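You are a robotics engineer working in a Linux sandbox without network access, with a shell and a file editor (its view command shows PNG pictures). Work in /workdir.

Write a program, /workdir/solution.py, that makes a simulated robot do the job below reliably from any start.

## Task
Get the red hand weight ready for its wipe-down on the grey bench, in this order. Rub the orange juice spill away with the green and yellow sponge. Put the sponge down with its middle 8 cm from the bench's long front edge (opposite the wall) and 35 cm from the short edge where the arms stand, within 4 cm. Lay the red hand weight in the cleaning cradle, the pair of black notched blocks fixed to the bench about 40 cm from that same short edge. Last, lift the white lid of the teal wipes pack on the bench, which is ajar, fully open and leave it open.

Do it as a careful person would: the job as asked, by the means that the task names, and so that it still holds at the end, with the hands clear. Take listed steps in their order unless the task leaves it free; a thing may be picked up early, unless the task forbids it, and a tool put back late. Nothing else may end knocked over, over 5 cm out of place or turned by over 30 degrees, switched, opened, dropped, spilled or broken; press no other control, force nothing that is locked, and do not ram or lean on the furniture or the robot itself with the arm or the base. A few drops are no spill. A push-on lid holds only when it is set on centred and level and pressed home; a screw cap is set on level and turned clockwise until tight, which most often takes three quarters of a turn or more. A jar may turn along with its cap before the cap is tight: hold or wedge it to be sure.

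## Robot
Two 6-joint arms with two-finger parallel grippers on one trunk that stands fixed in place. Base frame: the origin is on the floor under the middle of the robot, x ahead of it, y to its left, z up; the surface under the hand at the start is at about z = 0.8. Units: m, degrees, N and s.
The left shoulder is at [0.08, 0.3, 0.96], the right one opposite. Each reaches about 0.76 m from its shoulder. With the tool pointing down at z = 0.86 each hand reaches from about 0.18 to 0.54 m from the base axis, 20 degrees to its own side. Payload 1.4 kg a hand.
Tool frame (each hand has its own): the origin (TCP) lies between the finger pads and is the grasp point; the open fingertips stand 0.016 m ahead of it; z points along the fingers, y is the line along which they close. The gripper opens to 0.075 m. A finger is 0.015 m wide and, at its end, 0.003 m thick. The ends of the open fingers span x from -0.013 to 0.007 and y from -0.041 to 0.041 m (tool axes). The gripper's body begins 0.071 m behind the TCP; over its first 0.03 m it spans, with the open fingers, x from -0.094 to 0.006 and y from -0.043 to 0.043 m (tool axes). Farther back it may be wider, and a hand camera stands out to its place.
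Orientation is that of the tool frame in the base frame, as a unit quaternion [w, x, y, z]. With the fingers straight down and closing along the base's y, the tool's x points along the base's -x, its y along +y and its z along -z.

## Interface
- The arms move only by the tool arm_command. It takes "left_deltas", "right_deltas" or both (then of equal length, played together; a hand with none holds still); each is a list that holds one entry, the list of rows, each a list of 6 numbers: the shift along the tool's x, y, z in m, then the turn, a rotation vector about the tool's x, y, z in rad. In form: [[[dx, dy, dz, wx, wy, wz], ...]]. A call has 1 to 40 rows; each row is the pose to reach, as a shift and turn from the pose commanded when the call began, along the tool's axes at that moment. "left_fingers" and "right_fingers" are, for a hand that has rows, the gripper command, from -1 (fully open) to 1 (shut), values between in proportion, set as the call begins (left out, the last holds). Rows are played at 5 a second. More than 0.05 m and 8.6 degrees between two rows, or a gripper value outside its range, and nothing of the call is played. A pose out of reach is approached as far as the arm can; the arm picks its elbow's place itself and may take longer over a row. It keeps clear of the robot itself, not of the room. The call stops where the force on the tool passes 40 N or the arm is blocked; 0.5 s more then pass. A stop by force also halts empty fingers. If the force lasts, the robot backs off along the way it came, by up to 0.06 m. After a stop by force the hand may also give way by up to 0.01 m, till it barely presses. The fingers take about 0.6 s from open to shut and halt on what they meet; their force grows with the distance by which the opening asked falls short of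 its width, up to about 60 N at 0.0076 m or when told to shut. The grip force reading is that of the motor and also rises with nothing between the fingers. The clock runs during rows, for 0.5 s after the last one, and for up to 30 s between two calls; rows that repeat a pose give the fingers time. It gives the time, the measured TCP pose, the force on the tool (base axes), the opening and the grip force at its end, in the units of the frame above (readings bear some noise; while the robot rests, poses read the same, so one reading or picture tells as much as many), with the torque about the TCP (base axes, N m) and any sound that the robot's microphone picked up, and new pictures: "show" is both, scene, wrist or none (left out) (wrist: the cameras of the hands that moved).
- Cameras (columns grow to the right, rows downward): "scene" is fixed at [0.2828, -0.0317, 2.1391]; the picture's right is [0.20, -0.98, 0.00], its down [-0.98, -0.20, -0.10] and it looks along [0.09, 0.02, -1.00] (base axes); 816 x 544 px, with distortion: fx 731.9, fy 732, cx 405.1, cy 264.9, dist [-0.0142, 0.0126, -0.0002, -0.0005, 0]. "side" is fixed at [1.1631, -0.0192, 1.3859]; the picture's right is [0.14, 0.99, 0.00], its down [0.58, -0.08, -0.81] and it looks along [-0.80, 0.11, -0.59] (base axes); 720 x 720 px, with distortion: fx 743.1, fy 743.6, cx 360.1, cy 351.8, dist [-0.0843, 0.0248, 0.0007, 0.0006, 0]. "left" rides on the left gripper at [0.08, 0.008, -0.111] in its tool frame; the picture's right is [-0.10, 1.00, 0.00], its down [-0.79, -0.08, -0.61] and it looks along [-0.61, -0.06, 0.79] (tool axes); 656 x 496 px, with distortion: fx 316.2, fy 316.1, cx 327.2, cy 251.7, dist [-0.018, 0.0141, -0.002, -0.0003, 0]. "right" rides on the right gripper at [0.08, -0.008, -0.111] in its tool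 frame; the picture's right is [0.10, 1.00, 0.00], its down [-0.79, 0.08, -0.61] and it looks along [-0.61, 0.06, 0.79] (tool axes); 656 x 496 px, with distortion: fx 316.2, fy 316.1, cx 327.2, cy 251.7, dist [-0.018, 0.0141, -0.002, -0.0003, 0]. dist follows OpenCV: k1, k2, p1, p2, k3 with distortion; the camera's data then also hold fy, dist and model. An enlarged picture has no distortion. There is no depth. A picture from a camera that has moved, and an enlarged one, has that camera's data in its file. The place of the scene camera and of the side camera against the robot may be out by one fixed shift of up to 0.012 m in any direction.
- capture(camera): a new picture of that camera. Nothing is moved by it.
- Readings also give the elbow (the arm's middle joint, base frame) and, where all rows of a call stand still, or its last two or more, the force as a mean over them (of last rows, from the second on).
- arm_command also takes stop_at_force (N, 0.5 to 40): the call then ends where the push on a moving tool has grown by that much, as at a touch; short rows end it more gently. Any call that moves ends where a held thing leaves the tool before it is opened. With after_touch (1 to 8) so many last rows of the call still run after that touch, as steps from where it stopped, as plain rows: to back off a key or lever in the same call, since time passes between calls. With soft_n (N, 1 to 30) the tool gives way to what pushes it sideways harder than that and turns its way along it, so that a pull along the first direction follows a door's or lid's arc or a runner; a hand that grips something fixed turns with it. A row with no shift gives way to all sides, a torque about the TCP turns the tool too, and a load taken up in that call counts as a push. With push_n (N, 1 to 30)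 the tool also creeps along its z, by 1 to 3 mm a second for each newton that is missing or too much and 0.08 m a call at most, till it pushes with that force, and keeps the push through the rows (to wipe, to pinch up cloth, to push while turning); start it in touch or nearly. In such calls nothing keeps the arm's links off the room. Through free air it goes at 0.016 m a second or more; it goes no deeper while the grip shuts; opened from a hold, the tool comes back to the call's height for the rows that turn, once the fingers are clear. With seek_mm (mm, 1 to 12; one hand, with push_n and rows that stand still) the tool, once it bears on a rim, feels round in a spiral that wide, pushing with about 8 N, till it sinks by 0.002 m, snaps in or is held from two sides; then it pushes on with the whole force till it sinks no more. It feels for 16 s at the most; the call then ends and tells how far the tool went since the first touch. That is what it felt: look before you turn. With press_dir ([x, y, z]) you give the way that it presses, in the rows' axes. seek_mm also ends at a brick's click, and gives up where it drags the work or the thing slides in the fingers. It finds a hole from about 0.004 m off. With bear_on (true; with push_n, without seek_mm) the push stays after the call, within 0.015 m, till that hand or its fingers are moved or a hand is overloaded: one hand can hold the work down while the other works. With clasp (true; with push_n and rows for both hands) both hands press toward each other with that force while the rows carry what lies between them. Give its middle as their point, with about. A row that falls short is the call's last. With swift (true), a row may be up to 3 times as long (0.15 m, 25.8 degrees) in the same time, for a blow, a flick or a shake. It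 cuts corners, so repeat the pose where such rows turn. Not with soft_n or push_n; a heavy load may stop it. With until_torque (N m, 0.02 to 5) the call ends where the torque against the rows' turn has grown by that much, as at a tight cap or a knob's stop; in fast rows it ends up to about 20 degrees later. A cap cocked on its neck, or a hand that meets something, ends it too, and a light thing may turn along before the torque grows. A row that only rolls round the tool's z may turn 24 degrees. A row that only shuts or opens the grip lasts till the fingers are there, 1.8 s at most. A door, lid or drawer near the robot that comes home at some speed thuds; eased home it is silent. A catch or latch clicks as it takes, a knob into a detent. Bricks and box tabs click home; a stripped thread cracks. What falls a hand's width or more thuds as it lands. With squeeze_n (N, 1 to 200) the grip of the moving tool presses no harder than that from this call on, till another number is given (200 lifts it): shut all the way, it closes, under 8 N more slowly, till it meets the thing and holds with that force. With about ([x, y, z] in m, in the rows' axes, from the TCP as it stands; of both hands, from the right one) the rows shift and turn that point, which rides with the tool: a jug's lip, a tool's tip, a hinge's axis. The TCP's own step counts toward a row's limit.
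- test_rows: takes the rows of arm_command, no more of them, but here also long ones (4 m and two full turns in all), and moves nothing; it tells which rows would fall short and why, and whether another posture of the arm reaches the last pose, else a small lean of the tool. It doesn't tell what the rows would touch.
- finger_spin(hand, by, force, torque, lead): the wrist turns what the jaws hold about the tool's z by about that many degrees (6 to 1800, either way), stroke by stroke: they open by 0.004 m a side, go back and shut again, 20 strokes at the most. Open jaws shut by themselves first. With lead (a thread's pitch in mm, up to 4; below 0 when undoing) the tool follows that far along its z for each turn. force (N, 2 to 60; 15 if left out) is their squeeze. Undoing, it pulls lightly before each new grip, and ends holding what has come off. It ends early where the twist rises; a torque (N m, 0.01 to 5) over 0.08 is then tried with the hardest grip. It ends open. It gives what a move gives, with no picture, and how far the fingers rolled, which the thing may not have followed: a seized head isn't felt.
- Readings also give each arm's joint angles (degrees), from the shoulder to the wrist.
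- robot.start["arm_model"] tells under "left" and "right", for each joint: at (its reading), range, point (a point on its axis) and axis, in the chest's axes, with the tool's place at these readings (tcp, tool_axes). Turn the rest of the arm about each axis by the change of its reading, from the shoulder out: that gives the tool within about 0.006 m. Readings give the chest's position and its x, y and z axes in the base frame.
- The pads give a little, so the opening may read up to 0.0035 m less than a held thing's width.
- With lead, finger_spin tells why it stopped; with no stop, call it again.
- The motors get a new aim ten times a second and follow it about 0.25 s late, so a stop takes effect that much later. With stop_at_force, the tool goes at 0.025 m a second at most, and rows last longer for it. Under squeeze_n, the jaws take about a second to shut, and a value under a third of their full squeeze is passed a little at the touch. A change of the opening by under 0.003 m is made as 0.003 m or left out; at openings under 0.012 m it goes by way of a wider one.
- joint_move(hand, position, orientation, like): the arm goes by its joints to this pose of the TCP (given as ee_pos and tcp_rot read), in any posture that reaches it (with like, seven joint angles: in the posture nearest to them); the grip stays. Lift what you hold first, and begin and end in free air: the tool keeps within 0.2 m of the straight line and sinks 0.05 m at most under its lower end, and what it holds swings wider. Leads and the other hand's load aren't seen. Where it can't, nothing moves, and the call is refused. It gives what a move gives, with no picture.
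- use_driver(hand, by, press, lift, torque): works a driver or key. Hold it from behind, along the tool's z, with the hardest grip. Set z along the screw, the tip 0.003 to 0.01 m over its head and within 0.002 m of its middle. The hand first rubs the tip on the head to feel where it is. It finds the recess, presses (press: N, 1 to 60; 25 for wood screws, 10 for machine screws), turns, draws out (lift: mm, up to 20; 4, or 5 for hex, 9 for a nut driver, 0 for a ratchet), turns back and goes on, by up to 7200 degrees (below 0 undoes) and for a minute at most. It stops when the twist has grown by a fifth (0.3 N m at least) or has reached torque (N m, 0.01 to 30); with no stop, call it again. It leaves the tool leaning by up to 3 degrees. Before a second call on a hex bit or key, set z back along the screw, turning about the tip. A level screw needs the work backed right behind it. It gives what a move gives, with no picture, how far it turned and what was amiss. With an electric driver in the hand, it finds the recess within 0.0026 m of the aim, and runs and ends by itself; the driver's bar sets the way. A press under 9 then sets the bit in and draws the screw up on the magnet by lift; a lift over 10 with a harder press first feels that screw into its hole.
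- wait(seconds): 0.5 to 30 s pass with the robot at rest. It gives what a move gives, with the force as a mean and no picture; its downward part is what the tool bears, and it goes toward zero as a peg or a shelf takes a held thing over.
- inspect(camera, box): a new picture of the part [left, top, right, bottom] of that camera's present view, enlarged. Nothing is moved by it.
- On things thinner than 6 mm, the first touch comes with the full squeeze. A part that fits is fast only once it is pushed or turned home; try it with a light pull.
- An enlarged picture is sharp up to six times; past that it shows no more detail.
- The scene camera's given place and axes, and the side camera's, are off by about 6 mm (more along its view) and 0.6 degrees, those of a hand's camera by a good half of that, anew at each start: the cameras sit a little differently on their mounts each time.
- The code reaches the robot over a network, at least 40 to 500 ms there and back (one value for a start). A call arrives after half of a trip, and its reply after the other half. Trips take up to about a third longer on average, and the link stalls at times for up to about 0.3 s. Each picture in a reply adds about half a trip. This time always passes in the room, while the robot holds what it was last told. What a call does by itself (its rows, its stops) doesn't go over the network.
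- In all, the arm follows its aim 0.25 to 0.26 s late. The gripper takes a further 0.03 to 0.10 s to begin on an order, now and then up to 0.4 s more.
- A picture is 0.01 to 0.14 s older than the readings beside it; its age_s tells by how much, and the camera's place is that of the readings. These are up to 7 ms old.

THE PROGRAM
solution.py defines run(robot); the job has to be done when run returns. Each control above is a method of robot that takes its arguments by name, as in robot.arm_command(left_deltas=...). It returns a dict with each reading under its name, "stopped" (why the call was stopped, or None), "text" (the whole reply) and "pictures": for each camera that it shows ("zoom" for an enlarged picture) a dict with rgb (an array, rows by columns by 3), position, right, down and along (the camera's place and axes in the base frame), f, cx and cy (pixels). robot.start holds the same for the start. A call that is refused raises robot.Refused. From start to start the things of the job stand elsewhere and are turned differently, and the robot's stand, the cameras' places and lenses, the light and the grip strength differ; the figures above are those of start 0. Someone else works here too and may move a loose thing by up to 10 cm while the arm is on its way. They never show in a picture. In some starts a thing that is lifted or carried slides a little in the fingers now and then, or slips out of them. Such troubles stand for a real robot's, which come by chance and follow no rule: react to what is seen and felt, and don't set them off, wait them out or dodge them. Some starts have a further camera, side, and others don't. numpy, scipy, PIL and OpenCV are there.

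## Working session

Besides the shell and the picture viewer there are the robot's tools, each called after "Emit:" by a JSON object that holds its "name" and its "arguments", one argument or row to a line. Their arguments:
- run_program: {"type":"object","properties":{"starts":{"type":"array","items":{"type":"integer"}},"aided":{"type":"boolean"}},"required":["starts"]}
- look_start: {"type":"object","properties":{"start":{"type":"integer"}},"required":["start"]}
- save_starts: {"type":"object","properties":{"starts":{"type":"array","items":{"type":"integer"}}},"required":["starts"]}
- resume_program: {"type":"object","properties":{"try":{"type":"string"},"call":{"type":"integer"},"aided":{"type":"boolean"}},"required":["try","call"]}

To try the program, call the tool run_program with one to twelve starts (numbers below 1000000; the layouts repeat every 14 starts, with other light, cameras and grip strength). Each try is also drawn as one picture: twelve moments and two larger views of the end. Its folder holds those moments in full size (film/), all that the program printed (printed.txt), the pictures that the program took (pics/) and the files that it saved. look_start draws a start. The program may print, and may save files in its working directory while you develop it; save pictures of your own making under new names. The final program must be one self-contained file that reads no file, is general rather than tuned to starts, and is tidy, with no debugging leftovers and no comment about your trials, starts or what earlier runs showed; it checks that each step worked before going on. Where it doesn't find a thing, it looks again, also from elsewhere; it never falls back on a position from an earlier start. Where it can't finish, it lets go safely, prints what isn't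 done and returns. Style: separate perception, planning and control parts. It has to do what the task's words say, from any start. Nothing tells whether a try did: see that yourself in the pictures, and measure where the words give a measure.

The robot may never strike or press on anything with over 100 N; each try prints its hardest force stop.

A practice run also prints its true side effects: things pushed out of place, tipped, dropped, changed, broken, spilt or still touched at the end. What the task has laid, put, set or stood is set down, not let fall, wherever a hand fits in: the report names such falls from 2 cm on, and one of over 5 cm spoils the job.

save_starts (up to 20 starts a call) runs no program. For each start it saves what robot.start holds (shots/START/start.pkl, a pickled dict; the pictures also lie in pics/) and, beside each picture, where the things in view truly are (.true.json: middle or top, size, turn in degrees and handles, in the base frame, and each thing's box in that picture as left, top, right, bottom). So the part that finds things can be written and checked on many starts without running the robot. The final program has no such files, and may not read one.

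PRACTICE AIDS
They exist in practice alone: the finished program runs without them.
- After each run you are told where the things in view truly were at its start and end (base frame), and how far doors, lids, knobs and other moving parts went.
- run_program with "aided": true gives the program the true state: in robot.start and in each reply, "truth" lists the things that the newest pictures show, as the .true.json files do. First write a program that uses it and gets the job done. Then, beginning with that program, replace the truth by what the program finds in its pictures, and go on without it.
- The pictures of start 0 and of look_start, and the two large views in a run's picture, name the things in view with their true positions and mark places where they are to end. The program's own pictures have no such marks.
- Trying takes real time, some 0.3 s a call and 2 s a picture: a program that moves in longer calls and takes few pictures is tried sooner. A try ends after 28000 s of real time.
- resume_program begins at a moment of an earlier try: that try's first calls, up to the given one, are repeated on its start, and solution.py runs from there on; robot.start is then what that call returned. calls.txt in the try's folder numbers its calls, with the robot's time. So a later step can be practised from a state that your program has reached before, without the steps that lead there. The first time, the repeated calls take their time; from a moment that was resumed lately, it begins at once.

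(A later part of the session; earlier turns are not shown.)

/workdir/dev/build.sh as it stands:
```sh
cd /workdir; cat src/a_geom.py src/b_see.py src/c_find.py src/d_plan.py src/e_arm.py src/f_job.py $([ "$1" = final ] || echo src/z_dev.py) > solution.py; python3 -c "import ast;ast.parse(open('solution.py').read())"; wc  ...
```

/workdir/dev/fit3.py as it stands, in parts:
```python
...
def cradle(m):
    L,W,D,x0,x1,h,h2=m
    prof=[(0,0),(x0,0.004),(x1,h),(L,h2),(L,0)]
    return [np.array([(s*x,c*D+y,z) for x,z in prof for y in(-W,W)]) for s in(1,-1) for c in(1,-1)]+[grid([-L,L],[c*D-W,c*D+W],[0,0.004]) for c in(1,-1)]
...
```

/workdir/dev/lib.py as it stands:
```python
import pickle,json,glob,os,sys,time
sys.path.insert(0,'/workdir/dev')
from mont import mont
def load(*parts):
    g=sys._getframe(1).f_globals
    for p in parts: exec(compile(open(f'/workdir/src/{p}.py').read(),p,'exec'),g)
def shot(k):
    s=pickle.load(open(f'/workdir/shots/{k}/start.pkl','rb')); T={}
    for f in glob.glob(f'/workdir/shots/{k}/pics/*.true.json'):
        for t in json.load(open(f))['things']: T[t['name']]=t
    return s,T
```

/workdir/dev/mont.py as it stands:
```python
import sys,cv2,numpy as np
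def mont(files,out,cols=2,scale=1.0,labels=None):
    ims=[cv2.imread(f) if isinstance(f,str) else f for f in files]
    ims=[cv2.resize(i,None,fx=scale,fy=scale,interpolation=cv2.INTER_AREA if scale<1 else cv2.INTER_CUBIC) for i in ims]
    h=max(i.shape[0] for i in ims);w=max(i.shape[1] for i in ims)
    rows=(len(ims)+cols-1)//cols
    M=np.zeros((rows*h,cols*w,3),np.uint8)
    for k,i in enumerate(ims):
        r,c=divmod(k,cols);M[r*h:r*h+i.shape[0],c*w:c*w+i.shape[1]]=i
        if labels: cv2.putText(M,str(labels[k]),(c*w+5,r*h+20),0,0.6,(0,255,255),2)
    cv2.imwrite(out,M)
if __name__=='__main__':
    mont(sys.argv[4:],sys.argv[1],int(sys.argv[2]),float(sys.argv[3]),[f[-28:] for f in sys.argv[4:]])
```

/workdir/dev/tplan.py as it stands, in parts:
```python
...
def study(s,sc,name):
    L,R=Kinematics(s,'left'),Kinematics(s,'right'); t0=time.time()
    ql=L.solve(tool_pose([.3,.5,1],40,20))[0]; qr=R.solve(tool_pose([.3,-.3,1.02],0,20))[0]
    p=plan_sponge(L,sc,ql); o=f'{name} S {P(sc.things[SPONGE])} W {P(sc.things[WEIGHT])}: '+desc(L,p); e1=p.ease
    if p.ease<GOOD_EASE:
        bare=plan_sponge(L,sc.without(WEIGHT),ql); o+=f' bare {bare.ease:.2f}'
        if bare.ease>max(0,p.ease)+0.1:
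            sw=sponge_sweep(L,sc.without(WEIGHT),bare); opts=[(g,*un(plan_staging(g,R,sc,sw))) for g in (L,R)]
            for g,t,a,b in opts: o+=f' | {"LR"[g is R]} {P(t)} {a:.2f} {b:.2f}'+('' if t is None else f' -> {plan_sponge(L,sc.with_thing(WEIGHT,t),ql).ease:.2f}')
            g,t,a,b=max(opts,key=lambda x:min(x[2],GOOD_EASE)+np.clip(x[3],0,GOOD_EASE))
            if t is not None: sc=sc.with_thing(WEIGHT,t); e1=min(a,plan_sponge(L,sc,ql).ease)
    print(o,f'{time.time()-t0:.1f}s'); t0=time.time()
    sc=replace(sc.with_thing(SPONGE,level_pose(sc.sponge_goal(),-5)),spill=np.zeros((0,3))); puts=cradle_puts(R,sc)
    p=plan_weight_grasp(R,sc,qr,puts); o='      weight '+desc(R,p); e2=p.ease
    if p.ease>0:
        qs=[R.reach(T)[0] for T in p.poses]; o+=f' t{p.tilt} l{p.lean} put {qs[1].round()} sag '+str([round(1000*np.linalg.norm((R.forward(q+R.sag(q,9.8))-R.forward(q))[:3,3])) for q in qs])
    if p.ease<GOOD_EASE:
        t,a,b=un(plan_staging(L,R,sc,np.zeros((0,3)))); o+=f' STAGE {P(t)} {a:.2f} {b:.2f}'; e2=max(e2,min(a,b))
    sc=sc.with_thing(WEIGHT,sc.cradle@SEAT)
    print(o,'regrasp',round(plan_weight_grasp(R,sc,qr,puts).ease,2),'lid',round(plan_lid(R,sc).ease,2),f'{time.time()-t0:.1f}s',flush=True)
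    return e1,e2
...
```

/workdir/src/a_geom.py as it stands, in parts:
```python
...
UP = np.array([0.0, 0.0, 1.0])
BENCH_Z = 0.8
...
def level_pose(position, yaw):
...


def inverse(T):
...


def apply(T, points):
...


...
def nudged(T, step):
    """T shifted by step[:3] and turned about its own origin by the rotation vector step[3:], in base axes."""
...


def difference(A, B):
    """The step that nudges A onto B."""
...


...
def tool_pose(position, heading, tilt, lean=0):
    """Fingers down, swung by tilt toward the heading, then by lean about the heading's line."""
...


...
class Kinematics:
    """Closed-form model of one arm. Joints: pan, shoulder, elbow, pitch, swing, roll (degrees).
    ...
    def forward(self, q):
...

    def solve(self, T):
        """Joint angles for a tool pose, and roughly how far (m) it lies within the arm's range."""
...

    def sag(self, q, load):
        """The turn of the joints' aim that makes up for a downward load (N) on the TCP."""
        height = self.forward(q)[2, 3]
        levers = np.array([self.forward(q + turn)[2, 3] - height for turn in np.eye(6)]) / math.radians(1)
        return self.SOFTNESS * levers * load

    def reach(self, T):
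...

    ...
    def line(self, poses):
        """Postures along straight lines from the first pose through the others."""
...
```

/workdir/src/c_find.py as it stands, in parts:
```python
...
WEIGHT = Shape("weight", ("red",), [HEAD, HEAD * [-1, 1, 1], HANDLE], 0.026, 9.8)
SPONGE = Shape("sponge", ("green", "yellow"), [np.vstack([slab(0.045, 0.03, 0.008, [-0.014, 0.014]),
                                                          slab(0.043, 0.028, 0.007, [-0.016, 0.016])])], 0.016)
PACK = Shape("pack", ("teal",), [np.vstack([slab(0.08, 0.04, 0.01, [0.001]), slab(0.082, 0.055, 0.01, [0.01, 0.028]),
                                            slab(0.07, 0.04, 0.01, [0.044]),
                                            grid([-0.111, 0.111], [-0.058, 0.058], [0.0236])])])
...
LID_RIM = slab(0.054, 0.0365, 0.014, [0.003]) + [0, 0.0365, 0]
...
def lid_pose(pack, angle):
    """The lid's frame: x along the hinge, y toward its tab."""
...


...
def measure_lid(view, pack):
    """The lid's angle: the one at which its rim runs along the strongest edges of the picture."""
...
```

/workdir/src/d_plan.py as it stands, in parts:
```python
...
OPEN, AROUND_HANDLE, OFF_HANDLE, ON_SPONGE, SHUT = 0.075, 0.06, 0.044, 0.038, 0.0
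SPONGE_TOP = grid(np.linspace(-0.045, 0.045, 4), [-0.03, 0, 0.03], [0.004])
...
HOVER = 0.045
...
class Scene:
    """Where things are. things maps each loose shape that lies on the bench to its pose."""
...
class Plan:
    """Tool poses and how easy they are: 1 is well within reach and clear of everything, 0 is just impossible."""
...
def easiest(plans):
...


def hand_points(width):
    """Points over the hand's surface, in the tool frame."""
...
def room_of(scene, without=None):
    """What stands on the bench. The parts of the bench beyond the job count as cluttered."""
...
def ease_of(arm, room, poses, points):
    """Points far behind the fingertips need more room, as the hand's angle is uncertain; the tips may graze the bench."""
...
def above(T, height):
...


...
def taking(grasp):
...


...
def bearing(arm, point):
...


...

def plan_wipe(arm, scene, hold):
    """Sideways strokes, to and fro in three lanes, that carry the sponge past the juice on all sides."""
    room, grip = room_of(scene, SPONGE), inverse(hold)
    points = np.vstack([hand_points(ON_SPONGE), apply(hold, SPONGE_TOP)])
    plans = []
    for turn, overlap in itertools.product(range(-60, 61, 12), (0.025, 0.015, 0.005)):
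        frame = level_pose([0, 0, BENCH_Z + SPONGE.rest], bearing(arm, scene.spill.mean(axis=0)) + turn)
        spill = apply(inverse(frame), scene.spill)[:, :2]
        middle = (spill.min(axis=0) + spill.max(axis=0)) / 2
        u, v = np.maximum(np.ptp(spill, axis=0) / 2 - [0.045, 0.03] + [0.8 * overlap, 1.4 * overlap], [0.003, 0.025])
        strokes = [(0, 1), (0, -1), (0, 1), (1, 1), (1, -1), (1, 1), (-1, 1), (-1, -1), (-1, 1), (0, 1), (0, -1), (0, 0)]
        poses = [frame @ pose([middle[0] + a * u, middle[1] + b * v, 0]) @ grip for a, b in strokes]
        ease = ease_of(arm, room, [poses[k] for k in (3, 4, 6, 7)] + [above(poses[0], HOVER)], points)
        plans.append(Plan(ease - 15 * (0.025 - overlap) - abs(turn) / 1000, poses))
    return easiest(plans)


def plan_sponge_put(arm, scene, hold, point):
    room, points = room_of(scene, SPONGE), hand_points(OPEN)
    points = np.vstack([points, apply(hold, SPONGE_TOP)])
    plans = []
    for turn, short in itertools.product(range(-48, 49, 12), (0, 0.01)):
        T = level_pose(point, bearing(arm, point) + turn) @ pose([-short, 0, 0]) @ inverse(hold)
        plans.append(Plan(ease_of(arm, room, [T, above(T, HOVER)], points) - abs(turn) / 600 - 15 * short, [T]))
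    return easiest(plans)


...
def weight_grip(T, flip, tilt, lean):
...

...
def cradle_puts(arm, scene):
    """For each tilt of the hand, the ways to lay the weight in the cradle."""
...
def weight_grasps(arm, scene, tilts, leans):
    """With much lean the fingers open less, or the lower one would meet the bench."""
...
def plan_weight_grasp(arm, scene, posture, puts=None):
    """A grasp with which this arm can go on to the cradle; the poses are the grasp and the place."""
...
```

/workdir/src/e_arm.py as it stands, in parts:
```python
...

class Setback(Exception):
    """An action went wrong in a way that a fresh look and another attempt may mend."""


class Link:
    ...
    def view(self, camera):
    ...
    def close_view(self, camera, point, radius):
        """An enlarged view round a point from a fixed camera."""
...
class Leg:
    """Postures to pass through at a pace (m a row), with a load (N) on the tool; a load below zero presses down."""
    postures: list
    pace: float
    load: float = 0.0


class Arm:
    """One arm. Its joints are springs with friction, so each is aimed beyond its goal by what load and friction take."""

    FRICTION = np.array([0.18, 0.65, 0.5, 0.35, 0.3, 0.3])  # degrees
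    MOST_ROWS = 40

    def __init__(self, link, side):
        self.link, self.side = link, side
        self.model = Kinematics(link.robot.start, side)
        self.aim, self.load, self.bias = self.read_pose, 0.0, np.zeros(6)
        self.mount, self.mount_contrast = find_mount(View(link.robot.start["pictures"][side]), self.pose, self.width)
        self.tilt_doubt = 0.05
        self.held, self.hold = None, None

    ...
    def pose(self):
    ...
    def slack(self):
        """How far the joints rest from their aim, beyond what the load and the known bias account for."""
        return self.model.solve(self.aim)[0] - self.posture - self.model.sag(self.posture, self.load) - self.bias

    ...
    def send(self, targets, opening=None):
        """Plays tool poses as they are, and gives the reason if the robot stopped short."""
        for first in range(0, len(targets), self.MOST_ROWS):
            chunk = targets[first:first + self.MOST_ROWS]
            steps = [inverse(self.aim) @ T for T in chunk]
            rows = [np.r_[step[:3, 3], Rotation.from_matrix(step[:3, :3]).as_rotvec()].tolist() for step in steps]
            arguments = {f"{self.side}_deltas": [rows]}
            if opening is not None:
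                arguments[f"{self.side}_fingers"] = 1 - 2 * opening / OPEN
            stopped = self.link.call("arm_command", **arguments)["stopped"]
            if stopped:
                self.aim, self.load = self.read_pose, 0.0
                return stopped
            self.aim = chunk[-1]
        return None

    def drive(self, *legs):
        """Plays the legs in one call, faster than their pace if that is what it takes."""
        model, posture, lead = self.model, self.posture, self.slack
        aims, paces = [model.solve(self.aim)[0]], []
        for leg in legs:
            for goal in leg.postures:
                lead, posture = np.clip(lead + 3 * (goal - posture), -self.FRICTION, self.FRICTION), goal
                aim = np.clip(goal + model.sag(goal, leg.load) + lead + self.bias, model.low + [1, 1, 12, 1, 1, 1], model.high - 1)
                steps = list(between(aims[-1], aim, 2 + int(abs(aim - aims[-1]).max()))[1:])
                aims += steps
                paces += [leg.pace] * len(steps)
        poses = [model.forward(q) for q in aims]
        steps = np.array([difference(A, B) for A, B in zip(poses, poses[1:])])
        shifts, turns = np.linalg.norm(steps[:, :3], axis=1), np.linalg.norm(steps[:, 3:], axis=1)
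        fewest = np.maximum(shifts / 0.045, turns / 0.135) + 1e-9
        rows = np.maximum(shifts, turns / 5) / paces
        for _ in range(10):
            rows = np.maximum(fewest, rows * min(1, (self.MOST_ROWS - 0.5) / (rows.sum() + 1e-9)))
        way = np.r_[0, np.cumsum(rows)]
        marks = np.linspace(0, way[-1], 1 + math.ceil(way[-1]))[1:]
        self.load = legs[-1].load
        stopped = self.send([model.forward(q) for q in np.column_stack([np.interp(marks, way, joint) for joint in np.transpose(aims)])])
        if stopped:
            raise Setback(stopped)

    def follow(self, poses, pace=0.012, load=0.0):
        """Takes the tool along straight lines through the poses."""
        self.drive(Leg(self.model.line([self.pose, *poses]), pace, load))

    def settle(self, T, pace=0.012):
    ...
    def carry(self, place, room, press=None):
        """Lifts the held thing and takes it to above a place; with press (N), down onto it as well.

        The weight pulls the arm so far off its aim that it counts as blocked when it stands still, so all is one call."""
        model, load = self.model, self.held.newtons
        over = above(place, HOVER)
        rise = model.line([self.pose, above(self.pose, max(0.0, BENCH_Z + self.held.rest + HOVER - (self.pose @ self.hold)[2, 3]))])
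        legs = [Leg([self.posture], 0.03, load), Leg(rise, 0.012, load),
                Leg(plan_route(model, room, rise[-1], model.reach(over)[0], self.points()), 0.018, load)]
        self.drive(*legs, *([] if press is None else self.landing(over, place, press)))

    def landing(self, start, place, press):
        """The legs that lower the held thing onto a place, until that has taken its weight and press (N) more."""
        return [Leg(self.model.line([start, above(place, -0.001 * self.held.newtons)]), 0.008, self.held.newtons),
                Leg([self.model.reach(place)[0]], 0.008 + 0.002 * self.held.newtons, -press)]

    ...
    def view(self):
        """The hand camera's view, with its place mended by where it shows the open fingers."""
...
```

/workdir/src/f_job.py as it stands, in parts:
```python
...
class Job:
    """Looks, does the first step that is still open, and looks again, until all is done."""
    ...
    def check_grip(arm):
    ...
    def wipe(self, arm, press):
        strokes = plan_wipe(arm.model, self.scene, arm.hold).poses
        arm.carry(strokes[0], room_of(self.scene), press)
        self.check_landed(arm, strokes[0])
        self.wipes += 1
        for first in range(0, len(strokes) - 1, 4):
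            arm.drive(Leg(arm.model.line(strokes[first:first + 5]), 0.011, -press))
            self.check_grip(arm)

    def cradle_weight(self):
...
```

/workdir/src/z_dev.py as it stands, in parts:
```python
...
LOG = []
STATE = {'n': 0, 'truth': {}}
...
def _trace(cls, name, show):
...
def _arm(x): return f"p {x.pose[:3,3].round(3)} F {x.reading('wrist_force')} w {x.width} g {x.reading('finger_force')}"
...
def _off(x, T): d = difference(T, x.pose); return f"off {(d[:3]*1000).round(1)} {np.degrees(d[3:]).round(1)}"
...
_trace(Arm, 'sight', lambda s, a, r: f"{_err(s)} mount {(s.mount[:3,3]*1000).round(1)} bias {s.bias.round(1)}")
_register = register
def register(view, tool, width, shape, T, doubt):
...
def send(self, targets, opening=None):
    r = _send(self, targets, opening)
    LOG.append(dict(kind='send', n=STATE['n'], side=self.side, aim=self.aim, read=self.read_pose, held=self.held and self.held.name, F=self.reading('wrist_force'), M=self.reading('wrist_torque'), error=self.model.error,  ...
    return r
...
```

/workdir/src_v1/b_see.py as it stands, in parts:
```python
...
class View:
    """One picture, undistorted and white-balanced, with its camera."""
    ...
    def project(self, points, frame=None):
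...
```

```bash
cd /workdir/dev; cat > t6.py <<'E'
from tplan import *
s,_=shot(10)
R=Kinematics(s,'right')
qr=R.solve(tool_pose([.3,-.3,1.02],0,20))[0]
for err in (np.zeros(6), np.r_[np.array([9.8,-15,-12.8])/1000, np.radians([-4.3,3.6,-.6])]):
    R.error=err
    c=level_pose([.735,-.056,.8],90)
    sc=Scene(pose([.335,.344,.8]),c,{WEIGHT:level_pose([.739,-.042,.826],89),SPONGE:level_pose([.697,.266,.816],172),PACK:level_pose([.488,-.042,.8],90)},np.zeros((0,3)))
    puts=cradle_puts(R,sc)
    print({t:(round(easiest(p).ease,2),easiest(p).lean) for t,p in puts.items()})
    gs=sorted(weight_grasps(R,sc,list(puts),range(-54,55,6)),key=lambda p:-p.ease)[:8]
    print([(round(g.ease,2),g.tilt,g.lean) for g in gs])
    p=plan_weight_grasp(R,sc,qr,puts); print(p.ease,p.tilt,p.lean)
    room=room_of(sc,WEIGHT)
    for lean in (30,36,42,48,54):
        g=weight_grip(sc.things[WEIGHT],0,20,lean)
        print(lean,[round(R.reach(T)[1]/.025,2) for T in taking(g)],[round(ease_of(R,room,[T],hand_points(OFF_HANDLE)),2) for T in taking(g)])
E
python3 t6.py
```

```text
{-10: (np.float64(-0.32), 50), -5: (np.float64(0.02), 50), 0: (np.float64(0.28), 55), 5: (np.float64(0.6), 55), 10: (np.float64(0.35), 55), 15: (np.float64(0.37), -55), 20: (np.float64(0.64), -55), 25: (np.float64(0.65), -55), 30: (np.float64(0.66), -55), 35: (np.float64(0.66), -55)}
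[(np.float64(-0.05), -5, 54), (np.float64(-0.06), 0, 54), (np.float64(-0.1), 35, -54), (np.float64(-0.11), 30, -54), (np.float64(-0.11), 25, -54), (np.float64(-0.22), 20, -54), (np.float64(-0.27), 5, 54), (np.float64(-0.3), 35, -48)]
-0.12227025442571392 -5 54
30 [np.float64(-11.94), np.float64(-13.06), np.float64(-13.28), np.float64(-12.17)] [np.float64(-12.94), np.float64(-14.06), np.float64(-14.28), np.float64(-13.17)]
36 [np.float64(-12.76), np.float64(-14.02), np.float64(-14.22), np.float64(-12.96)] [np.float64(-13.76), np.float64(-15.02), np.float64(-15.22), np.float64(-13.96)]
42 [np.float64(-13.52), np.float64(-14.91), np.float64(-15.09), np.float64(-13.69)] [np.float64(-14.52), np.float64(-15.91), np.float64(-16.09), np.float64(-14.69)]
48 [np.float64(-14.24), np.float64(-15.74), np.float64(-15.89), np.float64(-14.36)] [np.float64(-15.24), np.float64(-16.74), np.float64(-16.89), np.float64(-15.36)]
54 [np.float64(-14.89), np.float64(-16.49), np.float64(-16.61), np.float64(-14.97)] [np.float64(-15.89), np.float64(-17.49), np.float64(-17.61), np.float64(-15.97)]
{-10: (np.float64(-0.23), 45), -5: (np.float64(0.11), 45), 0: (np.float64(0.34), 50), 5: (np.float64(0.61), 55), 10: (np.float64(0.64), -55), 15: (np.float64(0.67), -55), 20: (np.float64(0.69), -50), 25: (np.float64(0.68), -50), 30: (np.float64(0.68), -50), 35: (np.float64(0.71), -45)}
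[(np.float64(-0.02), 0, 54), (np.float64(-0.03), -5, 48), (np.float64(-0.05), 35, -48), (np.float64(-0.05), 5, 54), (np.float64(-0.05), -5, 54), (np.float64(-0.06), 30, -48), (np.float64(-0.06), 25, -48), (np.float64(-0.09), 0, 48)]
-0.08838536821642151 0 54
30 [np.float64(-11.16), np.float64(-12.32), np.float64(-12.58), np.float64(-11.44)] [np.float64(-12.16), np.float64(-13.32), np.float64(-13.58), np.float64(-12.44)]
36 [np.float64(-12.01), np.float64(-13.31), np.float64(-13.55), np.float64(-12.26)] [np.float64(-13.01), np.float64(-14.31), np.float64(-14.55), np.float64(-13.26)]
42 [np.float64(-12.83), np.float64(-14.25), np.float64(-14.46), np.float64(-13.04)] [np.float64(-13.83), np.float64(-15.25), np.float64(-15.46), np.float64(-14.04)]
48 [np.float64(-13.59), np.float64(-15.11), np.float64(-15.3), np.float64(-13.76)] [np.float64(-14.59), np.float64(-16.11), np.float64(-16.3), np.float64(-14.76)]
54 [np.float64(-14.28), np.float64(-15.9), np.float64(-16.06), np.float64(-14.41)] [np.float64(-15.28), np.float64(-16.9), np.float64(-17.06), np.float64(-15.41)]
```

```bash
cd /workdir/dev; cat > t7.py <<'E'
from lib import *
load('a_geom','b_see','c_find','d_plan')
import glob
class U(pickle.Unpickler):
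    def find_class(self,m,n):
        try: return super().find_class(m,n)
        except Exception: return object
out=[]
s,_=shot(0)
K={side:Kinematics(s,side) for side in ('left','right')}
for f in sorted(glob.glob('../runs/*/log.pkl')):
    try: L=U(open(f,'rb')).load()
    except Exception as e: print(f,e); continue
    rows=[]
    for i,e in enumerate(L):
        if e.get('kind')=='reg' and e['step'] is not None:
            cap=[x for x in L[:i] if x.get('kind')=='capture'][-1]
            side=cap['args']['camera']; r=cap['read']
            read=pose(r[side+'_ee_pos'],Rotation.from_quat(np.roll(r[side+'_tcp_rot'],-1)).as_matrix())
            true=nudged(e['tool'],e['step'])
            q=K[side].solve(read)[0]
            rows.append((side,e['shape'],q,read,true))
    print(f,len(rows))
    for side,sh,q,read,true in rows:
        d=difference(read,true); print('  ',side,sh,q.round(),(d[:3]*1000).round(1),np.degrees(d[3:]).round(1),'dq',(K[side].solve(true)[0]-q).round(1))
    out.append((f,rows))
pickle.dump(out,open('/tmp/regs.pkl','wb'))
E
python3 t7.py
```

```text
../runs/003_start0/log.pkl 0
../runs/003_start8/log.pkl 0
../runs/004_start8/log.pkl 0
../runs/005_start8/log.pkl 0
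../runs/006_start6/log.pkl 0
../runs/007_start10/log.pkl 0
../runs/007_start9/log.pkl 0
../runs/008_start1/log.pkl 7
   left sponge [ 8. 25. 91. 42. 20. 38.] [  9.3   7.1 -10.4] [ 1.8 -2.6 -1.7] dq [ 0.4  0.7  1.9 -4.6 -0.5  2.6]
   left sponge [ 5. 29. 92. 35. 18. 34.] [ 9.1  7.4 -7.4] [ 1.6 -2.7 -1.6] dq [ 0.5  0.7  1.3 -4.  -0.3  2.6]
   right weight [ 52.  32.  82.  31. -15.  -1.] [ 8.3 -9.4 -8.3] [-3.3 -0.4  2.4] dq [-1.   2.3 -3.2  4.3  0.2 -4.3]
   right weight [ 54.  40.  77.  28. -13.   3.] [ 8.3 -9.6 -9.7] [-4.3 -1.   2.5] dq [-0.6  2.8 -4.2  5.3  1.1 -4.6]
   right pack [ 60.   2. 131.   9.  47.  43.] [ 17.8  -0.5 -10. ] [-5.2  3.2  1.8] dq [-3.2  4.8 -4.7  1.9 -3.1 -5.7]
   right pack [ 63.   2. 130.  13.  50.  48.] [ 22.  -16.4 -18.1] [-3.8 -0.6  5.4] dq [ -5.4   0.3   6.6 -14.9  -4.9 -14.8]
   right pack [ 66.   7. 122.  23.  53.  56.] [ 19.2 -14.4 -16.2] [-4.3 -0.2  4.4] dq [ -4.1  -0.2   5.8 -12.7  -2.7 -13.6]Traceback (most recent call last):
  File "/workdir/dev/t7.py", line 16, in <module>
    if e.get('kind')=='reg' and e['step'] is not None:
       ^^^^^
AttributeError: 'str' object has no attribute 'get'
```

```bash
cd /workdir/dev; sed -i "s/if e.get('kind')=='reg'/if isinstance(e,dict) and e.get('kind')=='reg'/; s/if x.get('kind')=='capture'/if isinstance(x,dict) and x.get('kind')=='capture'/" t7.py; python3 t7.py
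```

```text
../runs/003_start0/log.pkl 0
../runs/003_start8/log.pkl 0
../runs/004_start8/log.pkl 0
../runs/005_start8/log.pkl 0
../runs/006_start6/log.pkl 0
../runs/007_start10/log.pkl 0
../runs/007_start9/log.pkl 0
../runs/008_start1/log.pkl 7
   left sponge [ 8. 25. 91. 42. 20. 38.] [  9.3   7.1 -10.4] [ 1.8 -2.6 -1.7] dq [ 0.4  0.7  1.9 -4.6 -0.5  2.6]
   left sponge [ 5. 29. 92. 35. 18. 34.] [ 9.1  7.4 -7.4] [ 1.6 -2.7 -1.6] dq [ 0.5  0.7  1.3 -4.  -0.3  2.6]
   right weight [ 52.  32.  82.  31. -15.  -1.] [ 8.3 -9.4 -8.3] [-3.3 -0.4  2.4] dq [-1.   2.3 -3.2  4.3  0.2 -4.3]
   right weight [ 54.  40.  77.  28. -13.   3.] [ 8.3 -9.6 -9.7] [-4.3 -1.   2.5] dq [-0.6  2.8 -4.2  5.3  1.1 -4.6]
   right pack [ 60.   2. 131.   9.  47.  43.] [ 17.8  -0.5 -10. ] [-5.2  3.2  1.8] dq [-3.2  4.8 -4.7  1.9 -3.1 -5.7]
   right pack [ 63.   2. 130.  13.  50.  48.] [ 22.  -16.4 -18.1] [-3.8 -0.6  5.4] dq [ -5.4   0.3   6.6 -14.9  -4.9 -14.8]
   right pack [ 66.   7. 122.  23.  53.  56.] [ 19.2 -14.4 -16.2] [-4.3 -0.2  4.4] dq [ -4.1  -0.2   5.8 -12.7  -2.7 -13.6]
../runs/013_start1/log.pkl 0
../runs/013_start13/log.pkl 0
../runs/013_start3/log.pkl 0
../runs/014_start10/log.pkl 8
   left weight [ 8. 31. 78. 69. 26. 85.] [5.5 6.6 3.2] [-0.9 -0.  -0.3] dq [ 1.1  1.9 -3.6  2.5  0.9  1.6]
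   left weight [ 4. 31. 88. 57. 25. 80.] [6.3 6.7 1.6] [-0.8  0.4 -0.5] dq [ 1.2  2.1 -3.6  2.7  0.8  1.7]
   left sponge [-15.  29.  97.  12. -17. -17.] [ 12.7   9.9 -13.5] [ 0.5  0.8 -1.6] dq [ 1.9  3.3 -2.2 -1.1  2.1  2.8]
   left sponge [-14.  33.  94.  10. -16. -18.] [ 12.6   6.8 -13. ] [ 1.   0.5 -1.5] dq [ 1.2  3.5 -2.7 -0.8  1.2  2.6]
   left sponge [10. 48. 60. 39. 35. 55.] [ 11.7  -3.8 -13. ] [-1.5  0.2 -0.6] dq [-0.2  4.3 -4.5  0.3  1.5 -0.5]
   left sponge [ 7. 48. 66. 28. 28. 47.] [ 12.9  -1.8 -13.1] [-2.1  0.3 -1. ] dq [ 0.3  5.  -6.   1.4  2.4 -0.2]
   right weight [ 49.  39.  70.  37. -13. -19.] [  9.9 -17.6 -11. ] [-4.2  2.7 -1.2] dq [-1.9  3.6 -5.4  7.   0.4 -1. ]
   right weight [ 47.  50.  61.  35. -24. -15.] [  9.8 -15.  -12.8] [-4.3  3.6 -0.6] dq [-1.7  5.7 -9.6 10.1 -0.3 -1.3]
../runs/014_start5/log.pkl 10
   left weight [-11.  -4. 123.  35.   3.   6.] [-7.5  4.4  5.3] [-1.2 -1.7  1.1] dq [ 1.  -3.8  2.7 -0.9  0.7 -0.5]
   left weight [-13.   8. 121.  27.   2.   6.] [-6.6  4.7  6.2] [-1.2 -1.8  1.1] dq [ 0.9 -3.7  3.2 -1.6  0.6 -0.5]
   left weight [-21.  32.  75.  67.  -1.  -1.] [-7.   4.2  5.2] [-1.4 -2.4  1.8] dq [ 0.5 -4.8  6.  -3.9  0.3 -1.3]
   left weight [-21.  39.  74.  62.  -1.  -0.] [-6.7  4.4  5.5] [-1.6 -2.1  2. ] dq [ 0.6 -4.7  6.2 -4.   0.6 -1.4]
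   left sponge [15. 50. 54. 65. 37. 85.] [ 2.2  4.6 -5.1] [-2.8 -2.2  0.7] dq [ 1.5 -0.8  3.7 -4.2  3.4  0.1]
   left sponge [14. 53. 55. 63. 41. 82.] [ 2.9  4.8 -3.2] [-3.2 -2.1  0.4] dq [ 1.5  0.1  1.9 -2.6  3.8  0.7]
   right weight [ 48.  41.  70.  39. -19. -18.] [-1.8 -8.1 -3.1] [-2.5  1.2 -1.1] dq [-0.1  0.6 -1.2  3.1  1.2  0.5]
   right weight [ 49.  47.  66.  33. -19. -17.] [-0.1 -7.9 -5.4] [-2.8  1.3 -1.2] dq [-0.2  1.2 -2.2  3.8  1.3  0.5]
   right pack [ 53.   8. 130.  -4.  41.  36.] [  7.7   0.8 -10.8] [-1.6  1.2 -2.1] dq [-0.6  3.9 -3.2  2.4  1.   1.5]
   right pack [ 54.   4. 132.  -2.  42.  34.] [  9.5  -0.7 -11.8] [-1.3  1.4 -1.3] dq [-1.3  3.6 -2.2  0.7 -0.3  0.3]
../runs/014_start8/log.pkl 9
   left weight [-20.  -1. 124.  31.  25.  41.] [-8.5 -2.1 13.1] [-3.6 -1.8 -1.6] dq [ 0.8 -4.2  2.3 -0.5  3.6  1. ]
   left weight [-24.  10. 123.  23.  20.  37.] [ -9.7 -11.5   9.7] [-2.7 -3.7 -1.8] dq [-2.  -4.7  4.6 -4.7  0.7 -0.6]
   left weight [-22.  11. 121.  26.  22.  38.] [-10.1 -11.6   9.6] [-2.6 -4.  -1.9] dq [-2.  -5.   5.  -4.8  0.8 -0.4]
   left sponge [-21.  17. 113.  10. -12. -11.] [ -3.5 -12.9   2.4] [-1.7 -5.2 -1.9] dq [-1.8 -2.7  6.1 -8.9 -0.3  0.3]
   left sponge [-19.  23. 110.   8. -10. -10.] [ -3.4 -13.7   4.1] [-1.1 -5.7 -2. ] dq [-2.1 -2.7  6.3 -9.4 -0.8  0.6]
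   right weight [ 52.  27.  82.  56.   5. -34.] [ -9.3 -10.8   4.7] [2.4 1.1 0.2] dq [-0.9 -4.5  5.3 -2.  -2.6 -0.5]
   right weight [ 41.  47.  61.  65. -20. -38.] [ -9.4 -10.3   2.3] [ 2.3 -0.1 -0.2] dq [-0.8 -5.7  9.5 -5.3 -1.7 -0.4]
   right pack [ 38.  -6. 145. -10.  32.  21.] [-0.9 -8.7  3.2] [2.2 0.2 1. ] dq [-2.8 -3.   2.  -0.7 -4.1 -1. ]
   right pack [ 39.  -8. 146.  -9.  34.  23.] [-1.5 -9.3  3.7] [2.2 0.2 1.1] dq [-2.9 -3.4  2.1 -0.5 -4.3 -1.3]
```

```bash
cd /workdir/dev; cat > showlid.py <<'E'
from lib import *
load('a_geom','b_see','c_find','d_plan')
class U(pickle.Unpickler):
    def find_class(self,m,n):
        try: return super().find_class(m,n)
        except Exception: return object
ims=[]
for f in sys.argv[1:]:
    L=U(open(f'../runs/{f}/log.pkl','rb')).load()
    for e in L:
        if isinstance(e,dict) and e.get('kind')=='lidzoom':
            v=View(e['picture']); im=np.ascontiguousarray(e['picture']['rgb']).copy()
            a,s=measure_lid(v,e['pack']); print(f,e['n'],a,np.round(s[::3],2))
            for ang,c in ((30,(255,0,0)),(120,(0,255,0)),(150,(0,0,255))):
                cv2.polylines(im,[v.project(apply(lid_pose(e['pack'],ang),LID_RIM)).round().astype(np.int32)],True,c,1)
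            ims.append(im)
while len(ims)%2: ims.append(ims[0]*0)
cv2.imwrite('/tmp/lid.png',np.vstack([np.hstack(ims[i:i+2]) for i in range(0,len(ims),2)])[...,::-1])
E
python3 showlid.py 014_start5 014_start8
```

```text
014_start5 4 20.0 [0.2  0.15 0.15 0.26 0.22 0.25 0.13 0.14 0.16 0.14 0.2  0.21 0.17 0.15
 0.14 0.18 0.06 0.05 0.03 0.03 0.03 0.03 0.03 0.02 0.02 0.02 0.02]
014_start5 103 138.0 [0.18 0.15 0.22 0.2  0.16 0.16 0.12 0.12 0.11 0.1  0.11 0.16 0.15 0.21
 0.19 0.18 0.17 0.16 0.15 0.14 0.14 0.14 0.22 0.33 0.23 0.33 0.32]
014_start8 4 18.0 [0.19 0.14 0.26 0.26 0.23 0.23 0.13 0.14 0.15 0.18 0.15 0.1  0.09 0.06
 0.05 0.03 0.02 0.02 0.02 0.02 0.02 0.02 0.03 0.03 0.03 0.03 0.03]
014_start8 86 150.0 [0.21 0.23 0.24 0.24 0.16 0.14 0.12 0.13 0.13 0.14 0.16 0.17 0.09 0.09
 0.09 0.08 0.08 0.09 0.09 0.1  0.14 0.29 0.23 0.25 0.33 0.34 0.31]
```

View /tmp/lid.png

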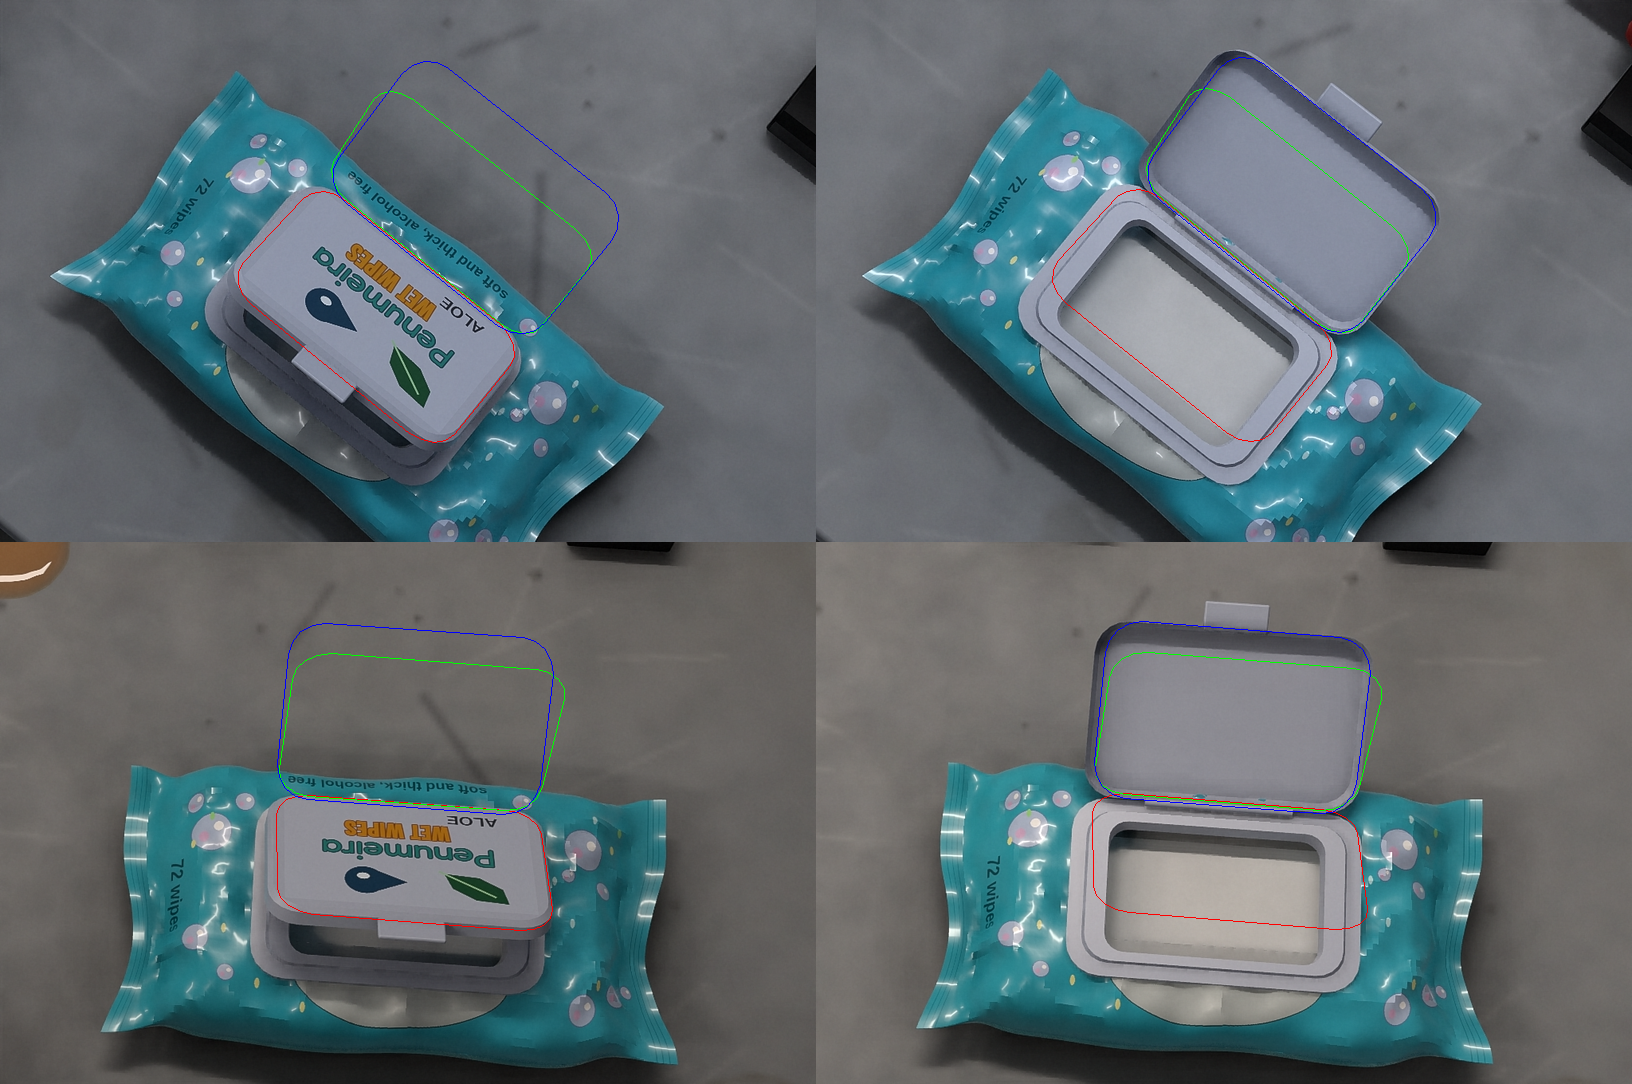

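```bash
cd /workdir; python3 - <<'E'
import re
def sub(f,a,b):
    s=open(f).read(); assert s.count(a)==1,(f,a,s.count(a)); open(f,'w').write(s.replace(a,b))
sub('src/a_geom.py','''        """The turn of the joints' aim that makes up for a downward load (N) on the TCP."""
        height = self.forward(q)[2, 3]
        levers = np.array([self.forward(q + turn)[2, 3] - height for turn in np.eye(6)]) / math.radians(1)
        return self.SOFTNESS * levers * load
''','''        """The turn of the joints' aim with which the TCP exerts a force (N, base axes) and stays where it is."""
        levers = np.array([self.forward(q + turn)[:3, 3] for turn in np.eye(6)]) - self.forward(q)[:3, 3]
        return self.SOFTNESS * (levers @ force) / math.radians(1)
''')
sub('src/a_geom.py','def sag(self, q, load):','def sag(self, q, force):')
s=open('src/d_plan.py').read()
a=s.index('def plan_wipe'); b=s.index('def plan_sponge_put')
s=s[:a]+'''def plan_wipe(arm, scene, hold):
    """Pairs of poses for three lanes: beside the juice, and with the sponge's edge carried past it."""
    room, grip = room_of(scene, SPONGE), inverse(hold)
    points = np.vstack([hand_points(ON_SPONGE), apply(hold, SPONGE_TOP)])
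    plans = []
    for turn, overlap in itertools.product(range(-60, 61, 12), (0.025, 0.015, 0.005)):
        frame = level_pose([0, 0, BENCH_Z + SPONGE.rest], bearing(arm, scene.spill.mean(axis=0)) + turn)
        spill = apply(inverse(frame), scene.spill)[:, :2]
        low, high = spill.min(axis=0), spill.max(axis=0)
        lanes = (low[0] + high[0]) / 2 + np.array([0, 1, -1]) * max((high[0] - low[0]) / 2 - 0.045 + 0.8 * overlap, 0.003)
        poses = [frame @ pose([x, y, 0]) @ grip for x in lanes for y in (high[1] + 0.042, low[1] + 0.024 - overlap)]
        ease = ease_of(arm, room, poses[2:] + [above(poses[0], HOVER)], points)
        plans.append(Plan(ease - 15 * (0.025 - overlap) - abs(turn) / 1000, poses))
    return easiest(plans)


'''+s[b:]
open('src/d_plan.py','w').write(s)
f='src/e_arm.py'
sub(f,'''    """Postures to pass through at a pace (m a row), with a load (N) on the tool; a load below zero presses down."""
    postures: list
    pace: float
    load: float = 0.0
''','''    """Postures to pass through at a pace (m a row), while the tool exerts a force (N, base axes)."""
    postures: list
    pace: float
    force: tuple = NO_FORCE
''')
sub(f,'''class Setback(Exception):''','''NO_FORCE = (0.0, 0.0, 0.0)


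class Setback(Exception):''')
sub(f,'self.aim, self.load, self.bias = self.read_pose, 0.0, np.zeros(6)','self.aim, self.force, self.bias = self.read_pose, NO_FORCE, np.zeros(6)')
sub(f,'beyond what the load and the known bias','beyond what the force and the known bias')
sub(f,'self.model.sag(self.posture, self.load)','self.model.sag(self.posture, self.force)')
sub(f,'self.aim, self.load = self.read_pose, 0.0','self.aim, self.force = self.read_pose, NO_FORCE')
sub(f,'model.sag(goal, leg.load)','model.sag(goal, leg.force)')
sub(f,'self.load = legs[-1].load','self.force = legs[-1].force')
sub(f,'''    def follow(self, poses, pace=0.012, load=0.0):
        """Takes the tool along straight lines through the poses."""
        self.drive(Leg(self.model.line([self.pose, *poses]), pace, load))
''','''    def follow(self, poses, pace=0.012):
        """Takes the tool along straight lines through the poses."""
        self.drive(Leg(self.model.line([self.pose, *poses]), pace))

    def rub(self, start, end, press):
        """Slides the held thing from start to end and back, pressing it down (N)."""
        way = end[:3, 3] - start[:3, 3]
        drag = self.DRAG * press * way / np.linalg.norm(way)
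        self.drive(Leg(self.model.line([self.pose, start, end]), 0.011, drag - press * UP),
                   Leg(self.model.line([end, start]), 0.011, -drag - press * UP))
''')
sub(f,'''    MOST_ROWS = 40
''','''    DRAG = 0.5  # of the push on the bench
    MOST_ROWS = 40
''')
sub(f,'model, load = self.model, self.held.newtons\n','model, load = self.model, self.held.newtons * UP\n')
sub(f,'0.008, self.held.newtons),','0.008, self.held.newtons * UP),')
sub(f,'0.008 + 0.002 * self.held.newtons, -press)]','0.008 + 0.002 * self.held.newtons, -press * UP)]')
f='src/f_job.py'
sub(f,'''        strokes = plan_wipe(arm.model, self.scene, arm.hold).poses
        arm.carry(strokes[0], room_of(self.scene), press)
        self.check_landed(arm, strokes[0])
        self.wipes += 1
        for first in range(0, len(strokes) - 1, 4):
            arm.drive(Leg(arm.model.line(strokes[first:first + 5]), 0.011, -press))
            self.check_grip(arm)
''','''        poses = plan_wipe(arm.model, self.scene, arm.hold).poses
        arm.carry(poses[0], room_of(self.scene), press)
        self.check_landed(arm, poses[0])
        self.wipes += 1
        for start, end in zip(poses[::2], poses[1::2]):
            arm.rub(start, end, press)
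            self.check_grip(arm)
''')
f='src/z_dev.py'
sub(f,'load=self.load','load=self.force')
sub(f,'''_register = register''','''_landed = Job.check_landed
def check_landed(self, arm, place):
    _landed(self, arm, place)
    if arm.held is WEIGHT and arm is self.right:
        v = arm.view()
        LOG.append(dict(kind='landed', n=STATE['n'], tool=arm.pose, frame=v.frame, width=arm.width, hold=arm.hold, cradle=self.scene.cradle, place=place, picture=LOG[-1]['pictures']['right'], truth=LOG[-1]['truth']))
        self.link.close_view('scene', self.scene.cradle[:3, 3], 0.13)
        LOG[-2]['zoom'] = LOG[-1]['pictures']['zoom']
Job.check_landed = check_landed
_trace(Arm, 'rub', lambda s, a, r: f"{_arm(s)} {_off(s, a[0])}")
_register = register''')
E
sed -i 's/R.sag(q,9.8)/R.sag(q,9.8*UP)/' dev/tplan.py; sh dev/build.sh; cd dev; time python3 tplan.py
```

```text
1417 solution.py
0 S [0.56 0.28] 73 W [0.44 0.16] -10: 0.59 q[ -9  50  69  51 -29 -80] tilt 30 0.4s
      weight 0.60 q[54 57 60 31 24 62] tilt 39 t35 l18 put [ 19.  62.  61.  10. -22. -74.] sag [84, 116] regrasp 0.4 lid 1.0 0.4s
1 S [0.56 0.29] -34 W [0.35 0.18] -119: 0.90 q[ 3 39 90 26 17 33] tilt 30 0.5s
      weight 0.72 q[ 54  50  73  22 -14   1] tilt 37 t35 l12 put [ 19.  61.  61.  10. -22. -74.] sag [73, 116] regrasp 0.4 lid 1.0 0.5s
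2 S [0.64 0.24] -61 W [0.45 0.12] 92: 0.24 q[ 2 65 45 50 35 57] tilt 40 bare 0.80 | L [0.4 0.1] 68 0.94 0.67 -> 0.69 | R [0.4  0.16] 90 0.23 0.62 -> 0.80 4.0s
      weight 0.64 q[ 44  46  80  25 -23 -14] tilt 37 t35 l12 put [ 13.  70.  48.  13. -25. -80.] sag [63, 125] regrasp 0.29 lid 1.0 0.3s
3 S [0.62 0.23] -9 W [0.38 0.14] 62: 0.76 q[-7 51 69 29  1  2] tilt 30 0.3s
      weight 0.78 q[ 49  46  80  21 -17  -4] tilt 37 t35 l12 put [ 14.  61.  59.  19. -26. -77.] sag [69, 106] regrasp 0.51 lid 1.0 0.6s
4 S [0.65 0.22] 17 W [0.42 0.17] 31: 0.47 q[ -9  60  53  38  -9 -25] tilt 30 bare 0.88 | L [0.37 0.1 ] 52 0.95 0.81 -> 0.88 | R [0.37 0.1 ] 52 0.91 0.81 -> 0.88 3.1s
      weight 0.79 q[ 48  38  94  13 -12   3] tilt 37 t35 l12 put [ 14.  61.  59.  19. -26. -77.] sag [67, 106] regrasp 0.51 lid 1.0 0.4s
5 S [0.6  0.29] -67 W [0.42 0.21] -18: 0.23 q[ 7 55 60 48 32 71] tilt 35 bare 0.69 | L [0.38 0.17] 92 0.95 0.62 -> 0.69 | R None -inf -inf 1.5s
      weight 0.59 q[ 52  56  60  36 -22 -34] tilt 35 t35 l0 put [ 18.  71.  48.   5. -20. -78.] sag [69, 133] regrasp 0.23 lid 1.0 0.3s
6 S [0.67 0.24] -86 W [0.43 0.12] 126: 0.34 q[-12  46  86   4 -12 -12] tilt 45 TURN bare 0.52 | L [0.38 0.12] 89 0.96 0.66 -> 0.52 | R [0.38 0.18] 92 0.44 0.62 -> 0.52 4.2s
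      weight 0.63 q[ 45  54  64  41 -31 -34] tilt 37 t35 l12 put [ 13.  67.  57.   2. -24. -81.] sag [56, 129] regrasp 0.29 lid 1.0 0.4s
7 S [0.47 0.14] 61 W [0.36 0.15] -84: 0.67 q[-29  39  88  48 -30 -91] tilt 30 0.4s
      weight 0.75 q[ 50  55  62  41 -28 -38] tilt 35 t35 l6 put [ 14.  61.  59.  19. -26. -77.] sag [60, 106] regrasp 0.51 lid 1.0 0.4s
8 S [0.57 0.16] -7 W [0.38 0.1 ] 113: -0.03 q[-14  36 101   2   3 -12] tilt 41 bare 0.72 | L [0.38 0.05] 84 0.96 0.70 -> 0.72 | R [0.38 0.05] 84 0.92 0.70 -> 0.72 1.7s
      weight 0.68 q[ 40  41  87  32 -31 -35] tilt 37 t35 l12 put [  8.  67.  53.  12. -29. -83.] sag [49, 121] regrasp 0.33 lid 1.0 0.4s
9 S [0.39 0.16] 61 W [0.42 0.05] 180: 0.11 q[-38  27 111  44 -40 -93] tilt 40 bare 0.58 | L [0.45 0.05] 24 0.96 0.82 -> 0.42 | R [0.45 0.05] 24 0.95 0.82 -> 0.42 4.6s
      weight 0.79 q[40 40 92 12  0 20] tilt 37 t35 l12 put [  9.  59.  63.  19. -30. -82.] sag [74, 102] regrasp 0.55 lid 1.0 0.4s
10 S [0.68 0.26] -81 W [0.48 0.27] 103: -2.20 q[ 4 80 14 67 37 76] tilt 41 bare 0.42 | L [0.38 0.17] 92 0.94 0.62 -> 0.42 | R None -inf -inf 1.7s
      weight 0.59 q[ 52  56  60  36 -22 -34] tilt 35 t35 l0 put [ 18.  71.  48.   5. -20. -78.] sag [69, 133] regrasp 0.23 lid 1.0 0.3s
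11 S [0.52 0.12] -5 W [0.44 0.27] -78: 0.20 q[-24  34 102  11 -10 -15] tilt 35 bare 0.63 | L [0.42 0.23] 92 0.95 0.34 -> 0.63 | R None -inf -inf 1.9s
      weight 0.31 q[ 58  64  51  24  -3 -41] tilt 42 t35 l-24 put [ 18.  71.  48.   5. -20. -78.] sag [98, 133] STAGE [0.42 0.15] 51 0.92 0.66 regrasp 0.23 lid 1.0 0.5s
12 S [0.42 0.25] -71 W [0.41 0.09] 12: 0.26 q[  8  22 122  26  44  75] tilt 45 bare 0.85 | L None -inf -inf | R None -inf -inf 2.2s
      weight 0.65 q[49 39 93 13 12 37] tilt 37 t35 l12 put [ 13.  70.  48.  13. -25. -80.] sag [73, 125] regrasp 0.29 lid 1.0 0.3s
13 S [0.62 0.16] -68 W [0.38 0.14] -71: 0.51 q[-4 58 60 39 39 55] tilt 45 0.2s
      weight 0.73 q[ 50  48  76  27 -24 -57] tilt 37 t35 l-12 put [  9.  59.  63.  19. -30. -82.] sag [72, 102] regrasp 0.55 lid 1.0 0.4s
real	0m33.304s
user	0m33.253s
sys	0m0.172s
```

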